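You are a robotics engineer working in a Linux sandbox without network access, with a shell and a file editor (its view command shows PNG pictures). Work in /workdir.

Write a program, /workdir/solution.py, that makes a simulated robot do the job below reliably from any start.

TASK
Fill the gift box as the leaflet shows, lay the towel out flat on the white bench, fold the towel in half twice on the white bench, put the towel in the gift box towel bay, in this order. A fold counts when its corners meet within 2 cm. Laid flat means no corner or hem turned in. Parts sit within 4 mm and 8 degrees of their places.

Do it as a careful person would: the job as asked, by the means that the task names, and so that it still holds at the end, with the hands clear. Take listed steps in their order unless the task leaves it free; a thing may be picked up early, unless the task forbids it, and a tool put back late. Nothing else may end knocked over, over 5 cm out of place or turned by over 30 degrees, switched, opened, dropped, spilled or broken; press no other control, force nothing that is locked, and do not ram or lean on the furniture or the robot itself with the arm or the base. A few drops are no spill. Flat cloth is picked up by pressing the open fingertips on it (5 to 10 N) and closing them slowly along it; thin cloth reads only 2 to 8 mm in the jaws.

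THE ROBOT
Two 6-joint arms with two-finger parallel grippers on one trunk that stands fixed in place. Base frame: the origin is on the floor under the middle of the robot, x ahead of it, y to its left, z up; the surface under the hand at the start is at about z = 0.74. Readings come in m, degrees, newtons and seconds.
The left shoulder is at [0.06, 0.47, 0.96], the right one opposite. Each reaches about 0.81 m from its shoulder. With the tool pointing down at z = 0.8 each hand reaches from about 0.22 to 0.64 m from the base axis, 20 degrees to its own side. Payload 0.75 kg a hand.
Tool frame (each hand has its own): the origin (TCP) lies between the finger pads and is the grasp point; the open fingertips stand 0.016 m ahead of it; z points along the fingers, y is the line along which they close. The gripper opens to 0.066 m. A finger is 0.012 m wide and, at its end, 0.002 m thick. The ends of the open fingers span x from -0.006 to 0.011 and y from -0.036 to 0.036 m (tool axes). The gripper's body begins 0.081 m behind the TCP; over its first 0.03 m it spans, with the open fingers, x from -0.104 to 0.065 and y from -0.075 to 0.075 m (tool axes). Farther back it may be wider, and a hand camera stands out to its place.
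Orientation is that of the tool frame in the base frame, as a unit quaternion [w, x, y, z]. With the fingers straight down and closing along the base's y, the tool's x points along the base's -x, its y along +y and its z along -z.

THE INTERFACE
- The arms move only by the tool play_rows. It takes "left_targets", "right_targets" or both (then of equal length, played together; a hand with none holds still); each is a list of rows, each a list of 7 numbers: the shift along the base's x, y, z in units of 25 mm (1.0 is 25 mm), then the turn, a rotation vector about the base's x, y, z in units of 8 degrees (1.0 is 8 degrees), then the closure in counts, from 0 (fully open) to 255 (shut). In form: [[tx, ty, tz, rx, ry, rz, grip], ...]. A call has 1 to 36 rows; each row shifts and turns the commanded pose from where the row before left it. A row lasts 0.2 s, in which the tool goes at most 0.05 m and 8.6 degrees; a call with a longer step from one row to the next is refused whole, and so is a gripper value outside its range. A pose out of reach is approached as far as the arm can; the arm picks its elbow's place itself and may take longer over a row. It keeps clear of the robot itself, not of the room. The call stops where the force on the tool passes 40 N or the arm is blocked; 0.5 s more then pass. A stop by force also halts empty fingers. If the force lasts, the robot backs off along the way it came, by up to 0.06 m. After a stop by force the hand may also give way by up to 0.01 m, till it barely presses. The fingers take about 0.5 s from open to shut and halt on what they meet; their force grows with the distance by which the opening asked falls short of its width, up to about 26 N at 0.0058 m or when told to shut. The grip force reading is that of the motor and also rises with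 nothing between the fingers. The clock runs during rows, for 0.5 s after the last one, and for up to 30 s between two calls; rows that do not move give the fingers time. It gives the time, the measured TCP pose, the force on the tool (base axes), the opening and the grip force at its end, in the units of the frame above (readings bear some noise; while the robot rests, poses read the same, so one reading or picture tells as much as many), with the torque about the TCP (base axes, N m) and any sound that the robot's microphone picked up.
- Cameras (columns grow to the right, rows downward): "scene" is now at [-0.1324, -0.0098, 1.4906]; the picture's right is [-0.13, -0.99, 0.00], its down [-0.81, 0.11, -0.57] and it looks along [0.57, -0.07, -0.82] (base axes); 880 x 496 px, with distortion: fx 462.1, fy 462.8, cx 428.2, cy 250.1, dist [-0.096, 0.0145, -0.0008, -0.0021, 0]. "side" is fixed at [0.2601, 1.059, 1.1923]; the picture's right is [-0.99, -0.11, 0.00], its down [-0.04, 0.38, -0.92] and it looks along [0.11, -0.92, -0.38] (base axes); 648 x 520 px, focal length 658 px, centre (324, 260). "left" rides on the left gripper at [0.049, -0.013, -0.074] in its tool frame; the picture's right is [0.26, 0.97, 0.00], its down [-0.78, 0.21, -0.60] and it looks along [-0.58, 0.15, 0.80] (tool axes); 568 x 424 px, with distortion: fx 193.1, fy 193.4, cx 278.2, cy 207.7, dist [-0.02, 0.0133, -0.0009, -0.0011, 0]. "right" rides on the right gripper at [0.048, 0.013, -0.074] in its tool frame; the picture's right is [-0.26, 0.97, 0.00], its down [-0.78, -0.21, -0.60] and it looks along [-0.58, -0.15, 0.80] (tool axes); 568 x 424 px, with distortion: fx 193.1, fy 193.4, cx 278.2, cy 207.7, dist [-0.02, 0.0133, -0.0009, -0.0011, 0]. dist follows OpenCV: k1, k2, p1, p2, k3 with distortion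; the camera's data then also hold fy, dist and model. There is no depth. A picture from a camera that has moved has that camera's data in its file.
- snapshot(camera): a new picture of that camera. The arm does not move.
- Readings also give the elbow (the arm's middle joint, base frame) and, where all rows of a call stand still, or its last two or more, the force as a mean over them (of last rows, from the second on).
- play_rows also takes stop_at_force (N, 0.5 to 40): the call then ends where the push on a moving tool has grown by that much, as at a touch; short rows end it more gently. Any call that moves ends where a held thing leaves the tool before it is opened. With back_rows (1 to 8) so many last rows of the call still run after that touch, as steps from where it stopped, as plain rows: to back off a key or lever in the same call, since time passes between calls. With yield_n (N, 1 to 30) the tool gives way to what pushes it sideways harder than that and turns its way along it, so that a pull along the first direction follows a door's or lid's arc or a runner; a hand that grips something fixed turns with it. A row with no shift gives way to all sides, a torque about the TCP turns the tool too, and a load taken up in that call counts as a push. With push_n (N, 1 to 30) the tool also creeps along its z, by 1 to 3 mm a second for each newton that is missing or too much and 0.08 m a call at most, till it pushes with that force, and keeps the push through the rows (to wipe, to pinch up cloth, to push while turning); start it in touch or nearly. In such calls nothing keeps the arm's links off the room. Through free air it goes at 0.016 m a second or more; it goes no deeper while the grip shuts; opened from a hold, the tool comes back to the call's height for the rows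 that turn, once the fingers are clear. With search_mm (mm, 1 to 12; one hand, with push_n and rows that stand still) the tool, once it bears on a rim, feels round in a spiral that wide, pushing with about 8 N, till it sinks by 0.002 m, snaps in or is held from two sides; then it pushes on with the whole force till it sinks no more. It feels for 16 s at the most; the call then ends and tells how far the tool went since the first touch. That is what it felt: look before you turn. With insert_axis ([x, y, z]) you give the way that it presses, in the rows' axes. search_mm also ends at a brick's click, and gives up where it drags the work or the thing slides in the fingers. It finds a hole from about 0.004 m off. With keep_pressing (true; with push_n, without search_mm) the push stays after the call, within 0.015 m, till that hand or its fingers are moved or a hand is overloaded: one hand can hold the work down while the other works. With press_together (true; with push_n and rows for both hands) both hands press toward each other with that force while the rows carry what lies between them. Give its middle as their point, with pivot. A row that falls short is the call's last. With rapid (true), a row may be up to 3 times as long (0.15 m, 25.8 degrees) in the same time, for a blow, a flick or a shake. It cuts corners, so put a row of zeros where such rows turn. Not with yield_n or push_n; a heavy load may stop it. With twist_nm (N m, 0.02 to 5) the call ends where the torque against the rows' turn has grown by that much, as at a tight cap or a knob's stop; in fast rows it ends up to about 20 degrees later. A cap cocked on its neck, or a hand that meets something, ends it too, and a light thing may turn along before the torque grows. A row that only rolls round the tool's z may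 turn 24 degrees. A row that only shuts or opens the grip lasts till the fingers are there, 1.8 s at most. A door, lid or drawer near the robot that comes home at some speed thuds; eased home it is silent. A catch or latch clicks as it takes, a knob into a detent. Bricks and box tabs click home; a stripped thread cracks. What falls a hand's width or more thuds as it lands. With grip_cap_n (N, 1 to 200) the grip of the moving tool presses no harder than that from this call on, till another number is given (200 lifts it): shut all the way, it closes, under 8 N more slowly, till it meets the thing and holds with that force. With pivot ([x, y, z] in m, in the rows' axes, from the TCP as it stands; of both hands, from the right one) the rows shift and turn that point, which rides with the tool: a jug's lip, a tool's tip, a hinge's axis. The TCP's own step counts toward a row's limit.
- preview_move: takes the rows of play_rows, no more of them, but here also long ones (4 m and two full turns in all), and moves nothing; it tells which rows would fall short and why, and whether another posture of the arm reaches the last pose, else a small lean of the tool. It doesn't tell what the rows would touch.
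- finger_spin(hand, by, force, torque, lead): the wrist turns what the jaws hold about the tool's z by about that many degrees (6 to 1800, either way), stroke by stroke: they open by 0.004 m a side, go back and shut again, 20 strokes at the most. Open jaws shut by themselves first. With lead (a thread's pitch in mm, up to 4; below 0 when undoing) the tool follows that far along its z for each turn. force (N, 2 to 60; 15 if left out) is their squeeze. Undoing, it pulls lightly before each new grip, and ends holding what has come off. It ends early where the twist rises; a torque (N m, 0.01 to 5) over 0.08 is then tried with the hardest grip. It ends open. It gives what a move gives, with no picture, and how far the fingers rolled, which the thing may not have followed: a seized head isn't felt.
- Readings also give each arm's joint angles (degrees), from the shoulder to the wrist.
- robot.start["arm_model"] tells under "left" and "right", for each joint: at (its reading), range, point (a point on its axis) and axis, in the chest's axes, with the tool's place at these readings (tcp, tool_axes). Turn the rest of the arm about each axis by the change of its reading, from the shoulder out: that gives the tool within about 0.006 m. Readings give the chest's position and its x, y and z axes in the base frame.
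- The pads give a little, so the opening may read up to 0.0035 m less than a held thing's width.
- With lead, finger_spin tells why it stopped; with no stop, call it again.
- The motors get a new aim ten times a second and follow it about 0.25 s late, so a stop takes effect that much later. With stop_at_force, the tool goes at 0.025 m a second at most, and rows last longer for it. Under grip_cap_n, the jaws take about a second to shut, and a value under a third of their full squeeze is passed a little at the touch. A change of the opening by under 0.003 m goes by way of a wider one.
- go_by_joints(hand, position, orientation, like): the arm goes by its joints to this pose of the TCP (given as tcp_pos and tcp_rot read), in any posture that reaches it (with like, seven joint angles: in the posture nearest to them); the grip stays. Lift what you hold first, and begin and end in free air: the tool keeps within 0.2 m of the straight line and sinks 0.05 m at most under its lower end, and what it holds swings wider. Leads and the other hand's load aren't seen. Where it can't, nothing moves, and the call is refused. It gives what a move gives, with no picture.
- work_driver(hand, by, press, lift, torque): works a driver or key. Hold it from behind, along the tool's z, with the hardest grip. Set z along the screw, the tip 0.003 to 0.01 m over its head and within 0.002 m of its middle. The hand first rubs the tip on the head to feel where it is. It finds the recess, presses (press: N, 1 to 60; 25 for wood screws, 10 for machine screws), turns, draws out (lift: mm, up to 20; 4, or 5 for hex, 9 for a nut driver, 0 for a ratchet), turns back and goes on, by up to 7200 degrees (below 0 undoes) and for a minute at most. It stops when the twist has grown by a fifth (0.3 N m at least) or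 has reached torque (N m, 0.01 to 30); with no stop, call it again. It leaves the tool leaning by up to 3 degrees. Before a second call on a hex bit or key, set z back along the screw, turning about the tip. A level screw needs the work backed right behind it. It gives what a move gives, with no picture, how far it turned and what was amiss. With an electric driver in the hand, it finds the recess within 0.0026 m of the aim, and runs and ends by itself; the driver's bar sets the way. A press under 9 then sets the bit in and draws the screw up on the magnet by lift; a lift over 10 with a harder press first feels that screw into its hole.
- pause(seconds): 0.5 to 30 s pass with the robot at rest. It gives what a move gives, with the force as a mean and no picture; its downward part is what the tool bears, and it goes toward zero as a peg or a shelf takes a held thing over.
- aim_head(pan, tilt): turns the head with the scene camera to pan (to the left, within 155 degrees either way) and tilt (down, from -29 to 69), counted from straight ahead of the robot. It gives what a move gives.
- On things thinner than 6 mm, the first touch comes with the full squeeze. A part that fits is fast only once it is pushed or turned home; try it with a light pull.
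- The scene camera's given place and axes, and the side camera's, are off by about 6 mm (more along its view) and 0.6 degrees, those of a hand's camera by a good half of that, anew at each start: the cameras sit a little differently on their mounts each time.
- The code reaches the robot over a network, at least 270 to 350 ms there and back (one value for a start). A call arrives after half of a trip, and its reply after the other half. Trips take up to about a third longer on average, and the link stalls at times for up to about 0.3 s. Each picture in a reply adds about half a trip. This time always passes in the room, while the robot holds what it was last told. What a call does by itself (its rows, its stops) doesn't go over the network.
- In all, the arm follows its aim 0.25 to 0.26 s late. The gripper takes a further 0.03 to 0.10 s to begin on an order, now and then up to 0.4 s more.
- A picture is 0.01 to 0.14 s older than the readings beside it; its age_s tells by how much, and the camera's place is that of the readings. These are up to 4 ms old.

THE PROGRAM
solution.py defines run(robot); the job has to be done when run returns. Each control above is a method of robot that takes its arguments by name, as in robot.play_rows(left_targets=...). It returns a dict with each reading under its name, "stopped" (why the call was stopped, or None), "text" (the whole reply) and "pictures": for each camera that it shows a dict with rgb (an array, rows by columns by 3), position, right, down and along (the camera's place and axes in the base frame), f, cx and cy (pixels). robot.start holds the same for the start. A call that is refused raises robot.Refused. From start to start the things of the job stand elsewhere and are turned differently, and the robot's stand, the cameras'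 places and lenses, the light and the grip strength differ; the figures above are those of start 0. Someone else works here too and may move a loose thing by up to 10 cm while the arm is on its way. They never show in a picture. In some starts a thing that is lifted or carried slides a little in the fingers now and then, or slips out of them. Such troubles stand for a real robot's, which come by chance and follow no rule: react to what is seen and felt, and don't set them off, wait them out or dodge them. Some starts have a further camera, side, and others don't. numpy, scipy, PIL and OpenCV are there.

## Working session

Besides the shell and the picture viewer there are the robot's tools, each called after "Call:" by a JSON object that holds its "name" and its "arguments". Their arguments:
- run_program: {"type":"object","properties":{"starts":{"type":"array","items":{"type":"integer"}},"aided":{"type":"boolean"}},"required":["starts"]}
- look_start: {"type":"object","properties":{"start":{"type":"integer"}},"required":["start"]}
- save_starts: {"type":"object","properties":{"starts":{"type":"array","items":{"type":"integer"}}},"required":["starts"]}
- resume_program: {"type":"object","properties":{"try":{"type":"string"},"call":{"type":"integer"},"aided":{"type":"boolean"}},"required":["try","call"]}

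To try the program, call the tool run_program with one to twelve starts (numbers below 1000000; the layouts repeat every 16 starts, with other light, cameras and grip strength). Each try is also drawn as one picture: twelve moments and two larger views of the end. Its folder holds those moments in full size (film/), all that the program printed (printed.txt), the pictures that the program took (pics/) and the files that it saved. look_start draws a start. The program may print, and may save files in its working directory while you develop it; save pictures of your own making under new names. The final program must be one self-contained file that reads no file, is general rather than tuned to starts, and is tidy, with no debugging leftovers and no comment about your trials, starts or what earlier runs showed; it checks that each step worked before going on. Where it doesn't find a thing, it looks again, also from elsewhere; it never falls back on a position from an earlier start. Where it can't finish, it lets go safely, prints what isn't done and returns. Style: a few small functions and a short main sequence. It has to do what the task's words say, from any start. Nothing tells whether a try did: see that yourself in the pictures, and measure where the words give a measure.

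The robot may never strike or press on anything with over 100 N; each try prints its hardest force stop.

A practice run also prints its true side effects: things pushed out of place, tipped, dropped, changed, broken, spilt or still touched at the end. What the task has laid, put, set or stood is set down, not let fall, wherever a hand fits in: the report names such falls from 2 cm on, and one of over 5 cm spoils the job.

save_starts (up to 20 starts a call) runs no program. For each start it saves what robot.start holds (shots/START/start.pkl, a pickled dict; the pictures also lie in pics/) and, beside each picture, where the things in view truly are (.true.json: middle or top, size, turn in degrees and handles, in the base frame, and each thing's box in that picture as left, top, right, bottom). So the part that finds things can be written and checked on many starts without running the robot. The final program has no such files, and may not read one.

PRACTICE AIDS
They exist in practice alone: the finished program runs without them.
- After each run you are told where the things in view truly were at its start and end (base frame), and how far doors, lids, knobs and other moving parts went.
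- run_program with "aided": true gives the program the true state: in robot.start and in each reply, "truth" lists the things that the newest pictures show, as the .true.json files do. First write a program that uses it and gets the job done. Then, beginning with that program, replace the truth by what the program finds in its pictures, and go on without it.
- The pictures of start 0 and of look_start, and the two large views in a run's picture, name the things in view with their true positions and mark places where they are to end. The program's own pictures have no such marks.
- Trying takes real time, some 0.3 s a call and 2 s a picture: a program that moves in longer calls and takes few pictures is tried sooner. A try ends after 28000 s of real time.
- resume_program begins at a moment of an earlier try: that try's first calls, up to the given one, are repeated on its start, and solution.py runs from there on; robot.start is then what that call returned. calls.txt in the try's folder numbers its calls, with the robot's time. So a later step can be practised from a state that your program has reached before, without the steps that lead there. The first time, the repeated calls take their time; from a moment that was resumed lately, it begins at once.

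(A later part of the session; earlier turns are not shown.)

```bash
cd /workdir; cat src/45_bench.py src/50_parts.py
```

```text
# ---------------------------------------------------------------- what is on the bench

FINGER_EDGES = (  # of the right hand's open fingers as its camera sees them, in mm: from, to, outward
    ((-1.8, 33, 16), (-5.8, 33, -25), (-1, -1, 0)), ((7.5, 35, 16), (13.4, 47, -12), (1, 1, 0)),
    ((-2, 33, 16.4), (7.5, 33, 16.4), (0, -1, 1)), ((-0.9, -33, 16), (-9.3, -33, -25), (-1, 1, 0)),
    ((7.8, -35, 16), (13.5, -47, -12), (1, -1, 0)), ((-2, -33, 15.2), (7.5, -33, 15.2), (0, 1, 1)))
HEAD = {"pan": 0, "tilt": 46}


class Bench:
    """Where things were last seen."""

    def __init__(self):
        self.view = self.box = self.tray = self.tray_home = self.front = self.hold = None
        self.area = self.towel = np.zeros(Plan.SHAPE, bool)
        self.parts, self.packed, self.tried, self.lost = {}, set(), set(), np.array([0.4, 0.0])

    def pocket(self, kind):
        return Frame(self.box.place(at(kind.pocket, BOX_FLOOR)), self.box.axes)

    def standing(self):
        return {**self.parts, **{kind: self.pocket(kind) for kind in self.packed}}

    def tray_area(self):
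        return Plan.area(block_hull(self.tray, TRAY_HALF, 0)) if self.tray else np.zeros(Plan.SHAPE, bool)

    def hulls(self, without=None):
        return [part_hull(kind, frame, 0.002) for kind, frame in self.standing().items() if kind != without]

    def heights(self, without=None, towel=True):
        """The height above the bench of whatever stands at each place of the plan."""
        heights = np.maximum(TRAY_HEIGHT * self.tray_area(), 0.085 * towel * self.towel).astype(np.float32)
        x, y, _ = np.moveaxis(self.box.local(np.dstack([Plan.grid(), np.full(Plan.SHAPE, BENCH)])), -1, 0)
        depth = np.minimum(BOX_HALF[0] - np.abs(x), BOX_HALF[1] - np.abs(y))
        wall = (depth < 0.005) | (np.abs(x - np.mean(DIVIDER)) < 0.003)
        box = np.where(wall, BOX_HEIGHT, np.where(x > DIVIDER[1], INSERT_TOP, BOX_FLOOR))
        heights = np.where(depth > -0.001, box, heights).astype(np.float32)
        for kind, frame in self.standing().items():
            if kind != without:
                hull = part_hull(kind, frame)
                heights[Plan.area(hull)] = hull[:, 2].max() - BENCH
        return heights


class Obstacles:
    """A height map, widened by several margins."""
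    MARGINS = (1, 3, 5, 8)

    def __init__(self, heights):
        self.maps = [BENCH + cv2.dilate(heights, disc(margin)) for margin in self.MARGINS]

    def tops(self, points, grade):
        column, row = np.clip(Plan.cells(points).round().astype(int), 0, np.array(Plan.SHAPE[::-1]) - 1).T
        return self.maps[grade][row, column]

    def room(self, points, headroom=0.002):
        """By how many of the margins these points keep clear: 0 if they don't."""
        return sum(bool(np.all(points[:, 2] - self.tops(points, grade) > headroom)) for grade in range(len(self.maps)))

    def way_over(self, arm, goal, points):
        """Poses in small steps from here to over the goal, at which these points of the tool pass just clear of all."""
        start = arm.pose
        count = max(length((goal.origin - start.origin)[:2]) / 0.01, length(turn_between(start.axes, goal.axes)) / 4)
        poses = [at_height(arm.between(start, goal, share), 0.0) for share in np.linspace(0, 1, int(count) + 2)]
        lifts = np.array([(self.tops(placed, -1) - placed[:, 2]).max() for placed in (pose.place(points) for pose in poses)])
        slopes = 0.01 * np.abs(np.subtract.outer(range(len(poses)), range(len(poses))))
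        return [at_height(pose, z + 0.02) for pose, z in zip(poses, (lifts - slopes).max(1))]


def towel_area(view, bench, height):
    """The part of the plan that the towel covers, if its outline lies at this height."""
    teal = (Plan.of(view, view.likeness(TOWEL_COLOUR), BENCH + height) > 0.5) & grown(bench.area, 30)
    parts = blobs(closed(opened(teal, 1), 2), 600)
    return parts[0] if parts else np.zeros(Plan.SHAPE, bool)


def survey(robot, bench):
    """Looks over the bench for the box, the tray, the towel and the parts; returns the view."""
    robot.park()
    view = bench.view = robot.look("scene")
    found = find_box(view, view.covered_by(*(part_hull(kind, bench.pocket(kind), 0.003) for kind in bench.packed)))
    if found is None:
        raise Trouble("the gift box is not to be seen")
    bench.box = level_frame(found[0].origin, found[0].heading)
    bench.area = bench_mask(view)
    bench.front = Plan.grid()[bench.area & (np.abs(Plan.grid()[..., 1]) < 0.1)][:, 0].min()
    bench.tray, bench.towel = find_tray(view) or bench.tray, towel_area(view, bench, 0.02)
    allowed = bench.area & (Plan.grid()[..., 0] < bench.front + 0.56) & ~Plan.area(block_hull(bench.box, BOX_HALF, 0))
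    bench.parts = {}
    for kind in sorted(set(LEAFLET) - bench.packed, key=lambda kind: (kind.colour is None, kind.name)):
        hidden = view.covered_by(*bench.hulls()) if kind.colour is None else False
        frame, score = find_standing(view, kind, allowed & ~grown(bench.tray_area(), 4) if kind is CANDLE else allowed, hidden)
        if score > (0.5 if kind.colour else 0.68):
            bench.parts[kind] = frame
    return view


def finger_shift(arm, view):
    """How far the hand's camera sits from where it is given, judged by the open fingers; None if unclear."""
    pose, pieces = arm.pose, []
    for line in np.array(FINGER_EDGES, float) * [0.001, -0.001 * SIDE[arm.hand], 0.001]:
        for share in np.linspace(0.2, 0.85, 12 if length(line[1] - line[0]) > 0.02 else 4):
            pieces.append((line[0] + share * (line[1] - line[0]), unit(line[1] - line[0]), unit(line[2])))
    outline, image = tuple(np.array(column) for column in zip(*pieces)), np.sqrt(np.clip(view.colours.max(2), 0, 0.5))
    frame, share, _ = fit_frame(view, image, pose, lambda eye: outline, (0.003,) * 3 + (1e-4,) * 3, (14, 10, 6, 3, 2),
                                np.zeros(image.shape), 0.04)
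    return arm.mount[:3] - pose.local(frame.origin) if share > 0.7 else None


def viewing_poses(arm, bench):
    """Poses in varied postures from which the hand's camera sees the box and, from the left, the parts."""
    middle = bench.box.origin
    if arm.hand == "right":
        ways = [(middle[:2] + shift, turn, lean, z) for shift, turn, lean, z in (
            ((-0.08, -0.05), -35, 5, 0.93), ((-0.02, 0.05), 55, 10, 0.9), ((-0.06, 0.12), -70, -5, 0.9))]
        ways.append(((0.36, -0.04), -95, 20, 0.9))
    else:
        ways = [((0.52, 0.1), -65, 20, 0.9), ((0.33, -0.05), 0, 10, 0.9), ((0.32, 0.16), 0, 10, 0.97)]
    poses = [Frame(at(xy, z), tool(arm.azimuth(np.array(xy)) + turn, lean)) for xy, turn, lean, z in ways]
    return [pose for pose in poses if arm.reaches(pose)]


def adjust(robot, sightings, things, fingers):
    """Finds the errors of joints and cameras, and the things' places, that best explain all the sightings."""
    spread = np.concatenate([[0.005] * 3 + [0.5] * 3] + [[1.5] * 6 + [0.003] * 3 + [0.3] * 3] * 2 + [[0.02, 0.02, 3]] * len(things))
    first = dict(things)

    def misses(x):
        robot.head_error, robot.left.offsets, robot.left.mount, robot.right.offsets, robot.right.mount = (
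            (x * spread)[:30].reshape(5, 6))
        for name, (dx, dy, turn) in zip(first, (x * spread)[30:].reshape(-1, 3)):
            things[name] = level_frame(first[name].origin[:2] + (dx, dy), first[name].heading + turn * (name == "box"))
        terms = [x] + [(arm.mount[:3] - shift) / 0.0008 for arm, shift in fingers.items()]
        for view, seen in sightings:
            robot.aligned(view)
            for name, (points, pixels, normals) in seen.items():
                miss = ((view.project(things[name].place(points)) - pixels) * normals).sum(1)
                terms.append(np.arcsinh(miss / 0.5) * min(1.0, math.sqrt(80 / len(miss))))
        return np.concatenate(terms)

    return float(np.median(np.abs(misses(least_squares(misses, np.zeros(len(spread)), max_nfev=25).x))))


def calibrate(robot, bench):
    """Brings both arms and the three cameras into agreement by looking at the box and the parts from each."""
    views, fingers = [survey(robot, bench)], {}
    for arm in (robot.right, robot.left):
        shifts = []
        for pose in viewing_poses(arm, bench):
            robot.travel(arm, pose, BENCH + 0.16, settle=1, gap=FULL_GAP)
            views.append(robot.look(arm.hand))
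            shifts += [shift for shift in [finger_shift(arm, views[-1])] if shift is not None]
        if shifts:
            fingers[arm] = np.median(shifts, axis=0)
            arm.mount = np.r_[fingers[arm], 0, 0, 0]
        robot.park(arm)
    things = {"box": bench.box, **bench.parts}
    survey(robot, bench)
    if length(bench.box.origin - things["box"].origin) > 0.004 or abs(wrap(bench.box.heading - things["box"].heading)) > 1.5:
        raise Trouble("the gift box was moved while it was looked at")
    things = {name: frame for name, frame in things.items()
              if name == "box" or name in bench.parts and length(bench.parts[name].origin - frame.origin) < 0.004}
    for rough in (True, False):
        sightings = [(view, things_in(robot.aligned(view), things, rough)) for view in views]
        miss = adjust(robot, sightings, things, fingers)
    telling = [view.camera for view, seen in sightings if "box" in seen or len(seen) > 1]
    if miss > 0.8 or min(map(telling.count, SIDE)) < 2:
        raise Trouble("the cameras' views do not agree")
    bench.box = things.pop("box")
    survey(robot, bench)


def things_in(view, things, rough):
    """The edges of the box and of the coloured parts in this view; they are sought more widely while `rough`."""
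    hulls = {name: part_hull(name, frame, 0.008 if rough else 0.003) for name, frame in things.items() if name != "box"}
    hidden, seen = view.covered_by(*hulls.values()), {}
    _, share, edges = fit_box(view, things["box"], (0.01, 0.01, 0.01, 2, 2, 2), (14, 14, 10, 7, 4, 3, 2)[0 if rough else 3:], hidden)
    if share > 0.6 and len(edges[0]) > 60:
        seen["box"] = edges
    for kind in hulls:
        away = length(things[kind].origin - view.eye)
        if kind.colour and (away < 0.36 or view.camera == "scene"):
            nearer = [hull for other, hull in hulls.items() if length(things[other].origin - view.eye) < away and not rough]
            hidden = view.robot_mask | view.covered_by(*nearer)
            guess, score = search_part(view, kind, things[kind], *((0.04, 0.0025) if rough else (0.006, 0.0015)), hidden)
            _, share, edges = fit_part(view, kind, guess, (0.002,) * 3 + (2 if rough else 0.5,) * 3, hidden)
            if score > 0.55 and share > 0.55 and len(edges[0]) > 25:
                seen[kind] = edges
    return seen


# ---------------------------------------------------------------- moving a part

OVER_PARTS = BENCH + 0.115  # a TCP at this height passes over every part
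PACKING_LEANS, RELAY_LEANS = (0, 8, 15, 20, 25, 30), (0, 10, 20, 30, 35, 40, 46, 52, 58, -46, -58, 70, 90, -90)
SLIDES = np.array(list(itertools.product(np.arange(-24, 24.1, 1.5), np.arange(-0.036, 0.0051, 0.001))))  # degrees, m


@dataclass
class Hold:
    """A part in the fingers: its frame in tool axes, the tool's lean on it, and its edges as they first showed."""
    arm: Arm
    kind: Kind
    frame: Frame
    lean: float
    edges: tuple = None

    def check(self):
        if not 2 * self.kind.sections[-1][0] - 0.005 < self.arm.gap < 2 * self.kind.radius + 0.002:
            raise Trouble(f"the {self.kind.name} is not in the fingers")


def on_bench(frame):
    return frame.axes[2, 2] > 0.999 and frame.origin[2] < BENCH + 0.001


def holding_pose(kind, frame, axes):
    """The tool, turned to these axes, with its pads on a part."""
    return Frame(frame.place([0, 0, kind.held_at]) - axes @ [PAD_MIDDLE, 0, 0.007], axes)


def tool_for(held, goal, like):
    """The tool's pose that brings a held part to the goal, with the fingers closing the same way as in `like`."""
    axes = goal.axes @ rot("z", bearing(like[:, 1] @ goal.axes) - bearing(held.axes[1])) @ held.axes.T
    return Frame(goal.origin - axes @ held.origin, axes)


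def best_grip(arm, kind, frame, lean, play, obstacles):
    """The cost and the pose of the roomiest grip on a part with this lean to its axis; None if there is none."""
    points, options = gripper_points(arm.hand, min(2 * kind.radius + play, FULL_GAP)), []
    for heading in range(0, 360, 10):
        pose = holding_pose(kind, frame, frame.axes @ tool(heading, lean))
        if arm.reaches(pose, 1.5) and arm.bend(pose) > 12 and arm.reaches(at_height(pose, OVER_PARTS + 0.06), 1.5):
            room = obstacles.room(pose.place(points))
            if room:
                options.append((abs(arm.solve(pose)[5]) / 100 + (4, 1.5, 0.5, 0)[room - 1], pose))
    return min(options, key=lambda option: option[0], default=None)


def easy_way(arm, start, goal):
    poses = [shifted(arm.between(start, goal, share), 0.04 * UP) for share in np.linspace(0, 1, 12)]
    return all(arm.reaches(pose) and arm.bend(pose) > 8 for pose in poses)


def plan_carry(arm, kind, start, goal, obstacles, leans):
    """The lean, and the tool's axes at either end, with which this arm takes a part to the goal; None if it can't."""
    options = []
    for lean in leans:
        take = best_grip(arm, kind, start, lean, 0.022, obstacles)
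        put = take and best_grip(arm, kind, goal, lean, 0.008, obstacles)
        if put and easy_way(arm, take[1], put[1]):
            options.append((take[0] + put[0] + (max(abs(lean) - 8, 4) / 18) ** 2, lean, take[1].axes, put[1].axes))
    return min(options, key=lambda option: option[0])[1:] if options else None


def free_spots(bench, kind):
    """Frames for a part on free spots that both arms reach, the best first: standing, then lying top toward the robot."""
    free, grid = depth_in(bench.area & (bench.heights(kind) == 0)), Plan.grid()
    reach = np.maximum(*(np.linalg.norm(grid - shoulder(hand)[:2], axis=2) for hand in SIDE))
    worth = np.minimum(free, 0.08) - 0.6 * np.maximum(reach, 0.55) - 9 * (free < 0.045)
    spots = [level_frame(xy) for xy, _ in itertools.islice(peaks(worth, 14), 12)]
    return spots + [Frame(spot.place([kind.height / 2, 0, kind.radius]), rot("y", -90)) for spot in spots[:3]]


def locate_part(robot, arm, kind, guess, reach, spread):
    """Finds an upright part near the guess with the hand's camera."""
    view = robot.look(arm.hand)
    frame, score = search_part(view, kind, guess, reach, 0.001 + reach / 30, view.robot_mask)
    frame, share, _ = fit_part(view, kind, frame, spread, view.robot_mask)
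    print("  located", kind.name, (frame.origin - guess.origin) * 1000, round(score, 2), round(share, 2))  # DEBUG
    if score + share < 0.9:
        raise Trouble(f"the {kind.name} is not where it was seen")
    return frame


def centred(kind, held):
    """How a part that stands so between the open fingers sits once they have shut on it, in tool axes."""
    axis = unit(held.axes[:, 2] * [1, 0, 1])
    return Frame(held.place([0, 0, kind.held_at]) * [1, 0, 1] - kind.held_at * axis,
                 np.array([np.cross([0, 1, 0], axis), [0, 1, 0], axis]).T)


def fingers_before(view, kind):
    return view.robot_mask if kind.colour is None else view.robot_mask & (view.likeness(kind.colour) < 0.3)


def refit_held(view, hold):
    """The held part's frame in tool axes, brought a little nearer to what the view shows."""
    pose, spread = hold.arm.pose, (0.0005, 0.0005, 0.0005, 0.4, 0.4, 1e-3)
    return pose.relate(fit_part(view, hold.kind, pose.carry(hold.frame), spread, fingers_before(view, hold.kind), (2, 2))[0])


def trace_edges(view, hold):
    """Notes where the held part's edges show, so that a later view can tell whether it has slid."""
    hold.frame = refit_held(view, hold)
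    frame = hold.arm.pose.carry(hold.frame)
    points, tangents, outward = part_outline(hold.kind, frame.local(view.eye))
    outline = frame.place(points), tangents @ frame.axes.T, outward @ frame.axes.T
    edges, _, good = find_edges(view, part_image(view, hold.kind), outline, 5, fingers_before(view, hold.kind), 0.025)
    seen = view.eye + view.rays(edges) * np.linalg.norm(outline[0] - view.eye, axis=1, keepdims=True)
    if good.sum() > 10:
        hold.edges = frame.local(seen)[good], tangents[good], outward[good]
    print("  traced", good.sum(), part_truth(hold.kind))  # DEBUG


def follow_slide(view, hold):
    """Corrects the held part's frame if it has plainly slid or swung in the fingers."""
    if hold.edges is None:
        return
    pose, frames = hold.arm.pose, []
    before = pose.carry(hold.frame)
    pivot = before.place([0, 0, hold.kind.held_at])
    for swing, slide in SLIDES:
        turn = turned(swing * pose.axes[:, 1])
        frames.append(Frame(pivot + turn @ (before.origin - pivot) + slide * UP, turn @ before.axes))
    size = np.abs(SLIDES) @ (0.003, 4)
    scores = edge_scores(view, *outline_in(view, hold.edges, frames)).mean(1) - size
    print("  held", SLIDES[np.argmax(scores)], scores.max().round(2), scores[size < 0.011].max().round(2), "SLID" * bool(scores.max() > scores[size < 0.011].max() + 0.08), part_truth(hold.kind))  # DEBUG
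    if scores.max() > scores[size < 0.011].max() + 0.08:
        hold.frame = pose.relate(frames[np.argmax(scores)])


def pick_part(robot, arm, bench, kind, lean, axes):
    """Grips a part. One that stands on the bench is looked at from above, and again between the fingers."""
    frame, standing = bench.parts[kind], on_bench(bench.parts[kind])
    robot.travel(arm, at_height(holding_pose(kind, frame, axes), OVER_PARTS), OVER_PARTS + 0.02, settle=1,
                 gap=min(2 * kind.radius + 0.022, FULL_GAP))
    if standing:
        frame = level_frame(locate_part(robot, arm, kind, frame, 0.015, (0.002, 0.002, 0.0007, 0.3, 0.3, 1e-3)).origin)
    goal = holding_pose(kind, frame, axes)
    robot.move({arm: [at_height(goal, arm.pose.origin[2] - 0.004), goal]}, speed=0.06)
    robot.settle_at({arm: goal}, 0.0015, 2)
    if standing:
        frame = locate_part(robot, arm, kind, frame, 0.006, (0.002, 0.002, 0.003, 1, 1, 1e-3))
        robot.settle_at({arm: holding_pose(kind, frame, axes)}, 0.002, 2)
    hold = Hold(arm, kind, centred(kind, arm.pose.relate(frame)), lean)
    robot.grip([arm], 0.0, rows=3)
    hold.check()
    bench.hold = hold
    del bench.parts[kind]
    trace_edges(robot.look(arm.hand), hold)


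def carry_part(robot, bench, goal, like):
    """Carries the held part in stages, just clear of what lies on the way, till it hangs over the goal."""
    hold, arm, obstacles = bench.hold, bench.hold.arm, Obstacles(bench.heights())
    for _ in range(20):
        gap, points = arm.gap, np.vstack([gripper_points(arm.hand, arm.gap), part_hull(hold.kind, hold.frame)])
        way = obstacles.way_over(arm, tool_for(hold.frame, goal, like), points)
        stage = way if len(way) < 16 else way[:11]
        robot.move({arm: stage}, speed=0.12)
        hold.check()
        if abs(arm.gap - gap) > 0.002:
            follow_slide(robot.look(arm.hand), hold)
        elif stage is way:
            return
    raise Trouble(f"the {hold.kind.name} could not be carried")


def let_go_of_part(robot, bench):
    hold, bench.hold = bench.hold, None
    robot.grip([hold.arm], 2 * hold.kind.radius + 0.008)
    robot.move({hold.arm: [at_height(hold.arm.pose, OVER_PARTS)]}, speed=0.1)


def stand_part(robot, bench, spot, like):
    """Carries the held part to a spot on the bench and sets it down."""
    hold, arm = bench.hold, bench.hold.arm
    carry_part(robot, bench, spot, like)
    follow_slide(robot.look(arm.hand), hold)
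    for height, speed in ((0.015, 0.06), (0.005, 0.04), (-0.001, 0.03), (-0.001, 0.03)):
        robot.move({arm: [tool_for(hold.frame, shifted(spot, height * UP), like)]}, speed=speed)
    bench.parts[hold.kind] = Frame(at(arm.pose.place(hold.frame.origin), spot.origin[2]), spot.axes)
    print("  stood", bench.parts[hold.kind].origin, robot.look(arm.hand) and part_truth(hold.kind))  # DEBUG
    let_go_of_part(robot, bench)


def set_part_aside(robot, bench):
    """Stands the part that is still in the fingers on a free spot."""
    hold, obstacles = bench.hold, Obstacles(bench.heights())
    hold.check()
    for spot in free_spots(bench, hold.kind):
        put = best_grip(hold.arm, hold.kind, spot, hold.lean, 0.008, obstacles)
        if put and easy_way(hold.arm, hold.arm.pose, put[1]):
            return stand_part(robot, bench, spot, put[1].axes)
    raise Trouble(f"there is no free spot for the {hold.kind.name}")


def relay_part(robot, bench, kind, obstacles):
    """Stands a part on a spot from which the right hand can take it to its pocket; one that lies may be turned first."""
    lies = bench.parts[kind].axes[2, 2] < 0.5
    for spot in free_spots(bench, kind):
        if plan_carry(robot.right, kind, spot, bench.pocket(kind), obstacles, PACKING_LEANS[:4]) if on_bench(spot) else lies:
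            ways = [(way, arm) for arm in robot.arms.values()
                    if (way := plan_carry(arm, kind, bench.parts[kind], spot, obstacles, RELAY_LEANS))]
            if ways:
                (lean, take, put), arm = min(ways, key=lambda option: abs(option[0][0]))
                print("relay", kind.name, arm.hand, lean, spot.origin)  # DEBUG
                robot.park(robot.other(arm))
                pick_part(robot, arm, bench, kind, lean, take)
                stand_part(robot, bench, spot, put)
                return robot.park(robot.left)
    raise Trouble(f"neither hand has a way to take the {kind.name}")
```

```bash
cd /workdir; cat src/55_pack.py src/90_main.py; cat dev/mk.sh; cat dev/e_all.py dev/e_drop.py
```

```text
# ---------------------------------------------------------------- filling the box

ASIDES = 0.002 * np.array([(0, 0), (0, 0), (1, 0), (-1, 0), (0, 1), (0, -1), (2, 0), (-2, 0)])  # ahead, sideways


def see_box(view, bench, hulls):
    """The box as this view shows it."""
    hidden, guess = view.covered_by(*bench.hulls(), *hulls), level_frame(bench.box.origin, bench.box.heading)
    box, share, edges = fit_box(view, guess, (0.004, 0.004, 0.003, 0.7, 0.7, 1.5), (8, 6, 4, 3, 2), hidden)
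    print("  box", (box.origin - bench.box.origin) * 1000, turn_between(bench.box.axes, box.axes), round(share, 2), len(edges[0]))  # DEBUG
    if share < 0.5 or len(edges[0]) < 14:
        raise Trouble("the gift box is not where it was seen")
    return box


def line_up(robot, bench, like, aside):
    """Brings the held part's foot just over its pocket by the hand's camera; returns its frame in tool axes."""
    hold, arm, bias = bench.hold, bench.hold.arm, np.zeros(3)
    for look in range(7):
        view = robot.look(arm.hand)
        follow_slide(view, hold)
        seen = refit_held(view, hold)
        bench.box = see_box(view, bench, [part_hull(hold.kind, arm.pose.carry(seen), 0.002)])
        goal = shifted(bench.pocket(hold.kind), aside @ [np.cross(like[:, 1], UP), like[:, 1]])
        off = goal.local(arm.pose.place(seen.origin))
        print("  off", off * 1000)  # DEBUG
        if length(off[:2]) < 0.0012 + 0.0002 * look and POCKET_DEPTH < off[2] < POCKET_DEPTH + 0.009:
            break
        for _ in range(3):
            robot.move({arm: [tool_for(seen, goal.moved(np.r_[bias + (POCKET_DEPTH + height) * UP, 0, 0, 0]), like)
                              for height in (0.016, 0.005)]}, speed=0.04)
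            off = goal.local(arm.pose.place(seen.origin)) * [1, 1, 0]
            print("    came", off * 1000)  # DEBUG
            if length(off) < 0.001:
                break
            bias = np.clip(bias - 0.6 * off, -0.003, 0.003)
    return seen


def lower_part(robot, arm, pocket, held):
    """Lowers the part in small steps, pressing on nothing; tells whether it got to the pocket's floor."""
    start = arm.pose
    first = pocket.local(start.place(held.origin))[2]
    for height in np.r_[POCKET_DEPTH + np.arange(0.001, -0.007, -0.0015), np.arange(0.009, -0.003, -0.0035)]:
        robot.move({arm: [shifted(start, (height - first) * pocket.axes[:, 2])]}, speed=0.02)
        reached = pocket.local(arm.pose.place(held.origin))
        print("  step", round(height * 1000, 1), reached * 1000, arm.force)  # DEBUG
        if reached[2] > height + 0.0028:
            break
    return reached[2] < 0.006


def insert_part(robot, bench, like):
    """Puts the held part in its pocket; where it meets the rim, lifts it and tries again a little aside."""
    arm, kind = bench.hold.arm, bench.hold.kind
    for aside in ASIDES:
        seen = line_up(robot, bench, like, aside)
        if lower_part(robot, arm, bench.pocket(kind), seen):
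            return bench.hold.check()
        below = bench.pocket(kind).local(arm.pose.place(seen.origin))[2]
        robot.move({arm: [shifted(arm.pose, (POCKET_DEPTH + 0.014 - below) * UP)]}, speed=0.04)
    raise Trouble(f"the {kind.name} does not go into its pocket")


def in_pocket(view, bench, kind):
    """Whether this view shows the part down in its pocket."""
    pocket = bench.pocket(kind)
    nearer = [hull for hull in bench.hulls(kind) if length(hull.mean(0) - view.eye) < length(pocket.origin - view.eye)]
    hidden = fingers_before(view, kind) | view.covered_by(*nearer)
    down, up = (search_part(view, kind, shifted(pocket, z * UP), 0.003, 0.001, hidden)[1] for z in (0, POCKET_DEPTH))
    print("  packed", kind.name, round(down, 2), round(up, 2), part_truth(kind))  # DEBUG
    return down > max(up, 0.45)


def views_of(robot, place):
    """Two close views of a place, from either side, by the nearer hand."""
    arm, views = robot.right if place[1] < 0.03 else robot.left, []
    robot.park(robot.other(arm))
    for turn in (-40, 40):
        poses = [Frame(at(place, BENCH + 0.02) - 0.15 * axes[:, 2], axes)
                 for lean in range(20, 46, 5) for axes in [tool(arm.azimuth(place) + turn * (1 - lean / 70), lean)]]
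        poses.append(Frame(at(place, BENCH + 0.17), tool(arm.azimuth(place) + turn)))
        pose = next((pose for pose in poses if arm.reaches(pose, 2) and arm.bend(pose) > 12), None)
        if pose:
            robot.travel(arm, pose, OVER_PARTS + 0.02, settle=1, gap=FULL_GAP)
            views.append(robot.look(arm.hand))
    return views


def rested(kind, frame, heights):
    """The frame, set upright on the bench if it is nearly so, and lifted out of the bench or the box's floor."""
    middle = frame.place([0, 0, kind.height / 2])
    floor = BENCH + BOX_FLOOR * heights[Plan.area(middle + 0.004 * ring(6))].any()
    if frame.axes[2, 2] > 0.94 and floor == BENCH:
        return level_frame(middle)
    return shifted(frame, max(floor - part_hull(kind, frame)[:, 2].min(), 0) * UP)


def seek_part(robot, bench, kind):
    """Looks closely for a part that may stand or lie anywhere, and notes it as packed if it is in its pocket."""
    bench.parts.pop(kind, None)
    allowed = bench.area & (Plan.grid()[..., 0] < bench.front + 0.56) & ~(grown(bench.tray_area(), 4) & (kind is CANDLE))
    pocket, heights = bench.pocket(kind), bench.heights()
    for place in (*part_candidates(bench.view, kind, allowed)[:2], bench.lost, pocket.origin):
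        views = views_of(robot, place)
        frame = views and (fit_silhouette(views, kind, place) if kind.colour else search_raised(views, kind, place, heights))
        print("  sought", place[:2], frame and (frame.place([0, 0, kind.height / 2]), frame.axes[:, 2]), robot.controls.truth.get(kind.name))  # DEBUG
        if frame:
            if length(pocket.local(frame.place([0, 0, kind.height / 2]))[:2]) < 0.007 and frame.axes[2, 2] > 0.99:
                bench.box = see_box(views[-1], bench, [part_hull(kind, pocket, 0.002)])
                if in_pocket(views[-1], bench, kind):
                    return bench.packed.add(kind)
            bench.parts[kind] = rested(kind, frame, heights)
            return
    raise Trouble(f"the {kind.name} is not to be seen")


def pack_part(robot, bench, kind):
    """Takes a part to its pocket, by way of a nearer spot if need be. After a failure it is first sought anew."""
    if kind in bench.tried or kind not in bench.parts:
        seek_part(robot, bench, kind)
    bench.tried.add(kind)
    if kind in bench.packed:
        return
    arm, obstacles = robot.right, Obstacles(bench.heights(kind))
    for _ in range(3):
        start = bench.parts[kind]
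        way = on_bench(start) and plan_carry(arm, kind, start, bench.pocket(kind), obstacles, PACKING_LEANS)
        if way:
            break
        relay_part(robot, bench, kind, obstacles)
    else:
        raise Trouble(f"the right hand has no way to take the {kind.name}")
    lean, take, put = way
    print(kind.name, f"({lean}, ")  # DEBUG
    pick_part(robot, arm, bench, kind, lean, take)
    carry_part(robot, bench, bench.pocket(kind), put)
    insert_part(robot, bench, put)
    let_go_of_part(robot, bench)
    if not in_pocket(robot.look(arm.hand), bench, kind):
        raise Trouble(f"the {kind.name} does not seem to sit in its pocket")
    bench.packed.add(kind)


# ---------------------------------------------------------------- the job

def lower_towel(robot, bench):
    """Puts the towel down with the hand that holds it highest; the other hand lets go and gets out of the way."""
    arm = max(robot.arms.values(), key=lambda arm: (arm.closure == 255, holds_cloth(arm), fingertips(arm)[2]))
    if arm.closure == 255 and fingertips(arm)[2] > BENCH + 0.05:
        robot.grip([robot.other(arm)], FULL_GAP)
        robot.park(robot.other(arm))
        put_down(robot, bench, arm)


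def free_hands(robot, bench):
    """Sets down whatever the hands hold, and opens them."""
    try:
        (set_part_aside if bench.hold else lower_towel)(robot, bench)
    except (Trouble, robot.controls.Refused) as trouble:
        print("While freeing the hands:", trouble)
    if bench.hold:
        bench.lost, bench.hold = bench.hold.arm.pose.origin, None
    for arm in robot.arms.values():
        if arm.closure == 255:
            robot.grip([arm], min(arm.gap + 0.02, FULL_GAP))


def attempt(step, robot, bench, *arguments):
    """Runs a step; if it goes wrong, says why, frees the hands and returns False."""
    try:
        step(robot, bench, *arguments)
        return True
    except (Trouble, robot.controls.Refused) as trouble:
        print(f"{step.__name__.replace('_', ' ')}: {trouble}")
        print(_tb.format_exc()[-500:] if not isinstance(trouble, Trouble) else "", robot.controls.n)  # DEBUG
        free_hands(robot, bench)
        return False


def insist(step, robot, bench, *arguments, tries=5):
    """Runs a step till it works, with a new look over the bench after each failure."""
    for _ in range(tries):
        if attempt(step, robot, bench, *arguments):
            return
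        attempt(survey, robot, bench)
    raise Trouble(f"gave up on the step '{step.__name__.replace('_', ' ')}'")


def pack_towel(robot, bench, done=0):
    """Takes the towel through its steps and looks after each; one that spoils it has them begun anew."""
    steps, failed = (spread_towel, fold_lengthwise, fold_across, stow_towel), False
    for _ in range(8):
        insist(survey, robot, bench)
        checkpoint(robot, bench, f"done{done}_{robot.controls.n}", done)  # DEBUG
        if done == len(steps) and towel_in_bay(bench):
            return
        corners = towel_corners(bench.view, done - 1) if 0 < done < len(steps) else None
        done = done if corners else 0
        print("STEP", steps[done].__name__)  # DEBUG
        if attempt(steps[done], robot, bench, corners):
            done, failed = done + 1, False
        else:
            done, failed = 0 if failed else done, True
    raise Trouble("gave up on the towel")


def return_tray(robot, bench):
    if bench.tray_home:
        slide_tray(robot, bench, bench.tray_home, 0.02)


def do_job(robot, bench):
    robot.call("aim_head", **HEAD)
    insist(calibrate, robot, bench)
    checkpoint(robot, bench, "cal")  # DEBUG
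    for kind in LEAFLET:
        insist(pack_part, robot, bench, kind)
        checkpoint(robot, bench, f"p{len(bench.packed)}")  # DEBUG
    pack_towel(robot, bench)
    insist(return_tray, robot, bench)


def run(controls):
    do_job(Robot(controls), Bench())
#!/bin/bash
# mk.sh exp [ck]
cd /workdir; cat dev/cloth0.py dev/$1.py > dev/_exp.py; python3 build.py dev/_exp.py $2
QUIET = True
def experiment(robot, bench, extra):
    do_job(robot, bench)
    print('FINAL', pairs(tw(robot)), [part_truth(k)[1:] for k in LEAFLET])
QUIET = True
def experiment(robot, bench, extra):
    global insert_part
    robot.call("aim_head", **HEAD); insist(calibrate, robot, bench)
    seed = int(abs(robot.controls.truth['gift box']['yaw'] * 7 + 1000 * robot.controls.truth['gift box']['centre'][1])); rng = np.random.default_rng(seed)
    real = insert_part
    for kind, where in ((LEAFLET[0], 'bench'), (LEAFLET[1], rng.choice(['insert', 'bay', 'insert'])), (LEAFLET[rng.integers(4, 7)], rng.choice(['insert', 'bay', 'wall']))):
        def dropper(robot, bench, like):
            global insert_part
            insert_part = real; arm = robot.right
            spot = {'bench': free_spots(bench, kind)[0].origin + [0, -0.05, 0], 'insert': bench.box.place([*rng.uniform((0.05, -0.1), (0.12, 0.1)), 0]), 'bay': bench.box.place([*rng.uniform((-0.1, -0.07), (-0.04, 0.07)), 0]), 'wall': bench.box.place([0.015, rng.uniform(-0.08, 0.08), 0])}[where]
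            like = rot('z', arm.azimuth(spot) - arm.azimuth(arm.pose.origin)) @ like
            carry_part(robot, bench, level_frame(spot), like)
            if kind.height > 0.07 and where != 'insert':
                robot.move({arm: [Frame(arm.pose.origin, turned(28 * rot('z', rng.uniform(0, 360))[:, 0]) @ arm.pose.axes)]}, may_stop=True)
            robot.call('play_rows', right_targets=[[0, 0, 0, 0, 0, 0, 0]] * 3); arm.closure = 0
            robot.move({arm: [at_height(arm.pose, 0.92)]}, may_stop=True)
            print('DROPPED', kind.name, where, spot)
            raise Trouble('dropped')
        insert_part = dropper
        try: insist(pack_part, robot, bench, kind)
        except Trouble as t: print('GAVE UP', t)
        checkpoint(robot, bench, f"p{len(bench.packed)}")
        insert_part = real
```

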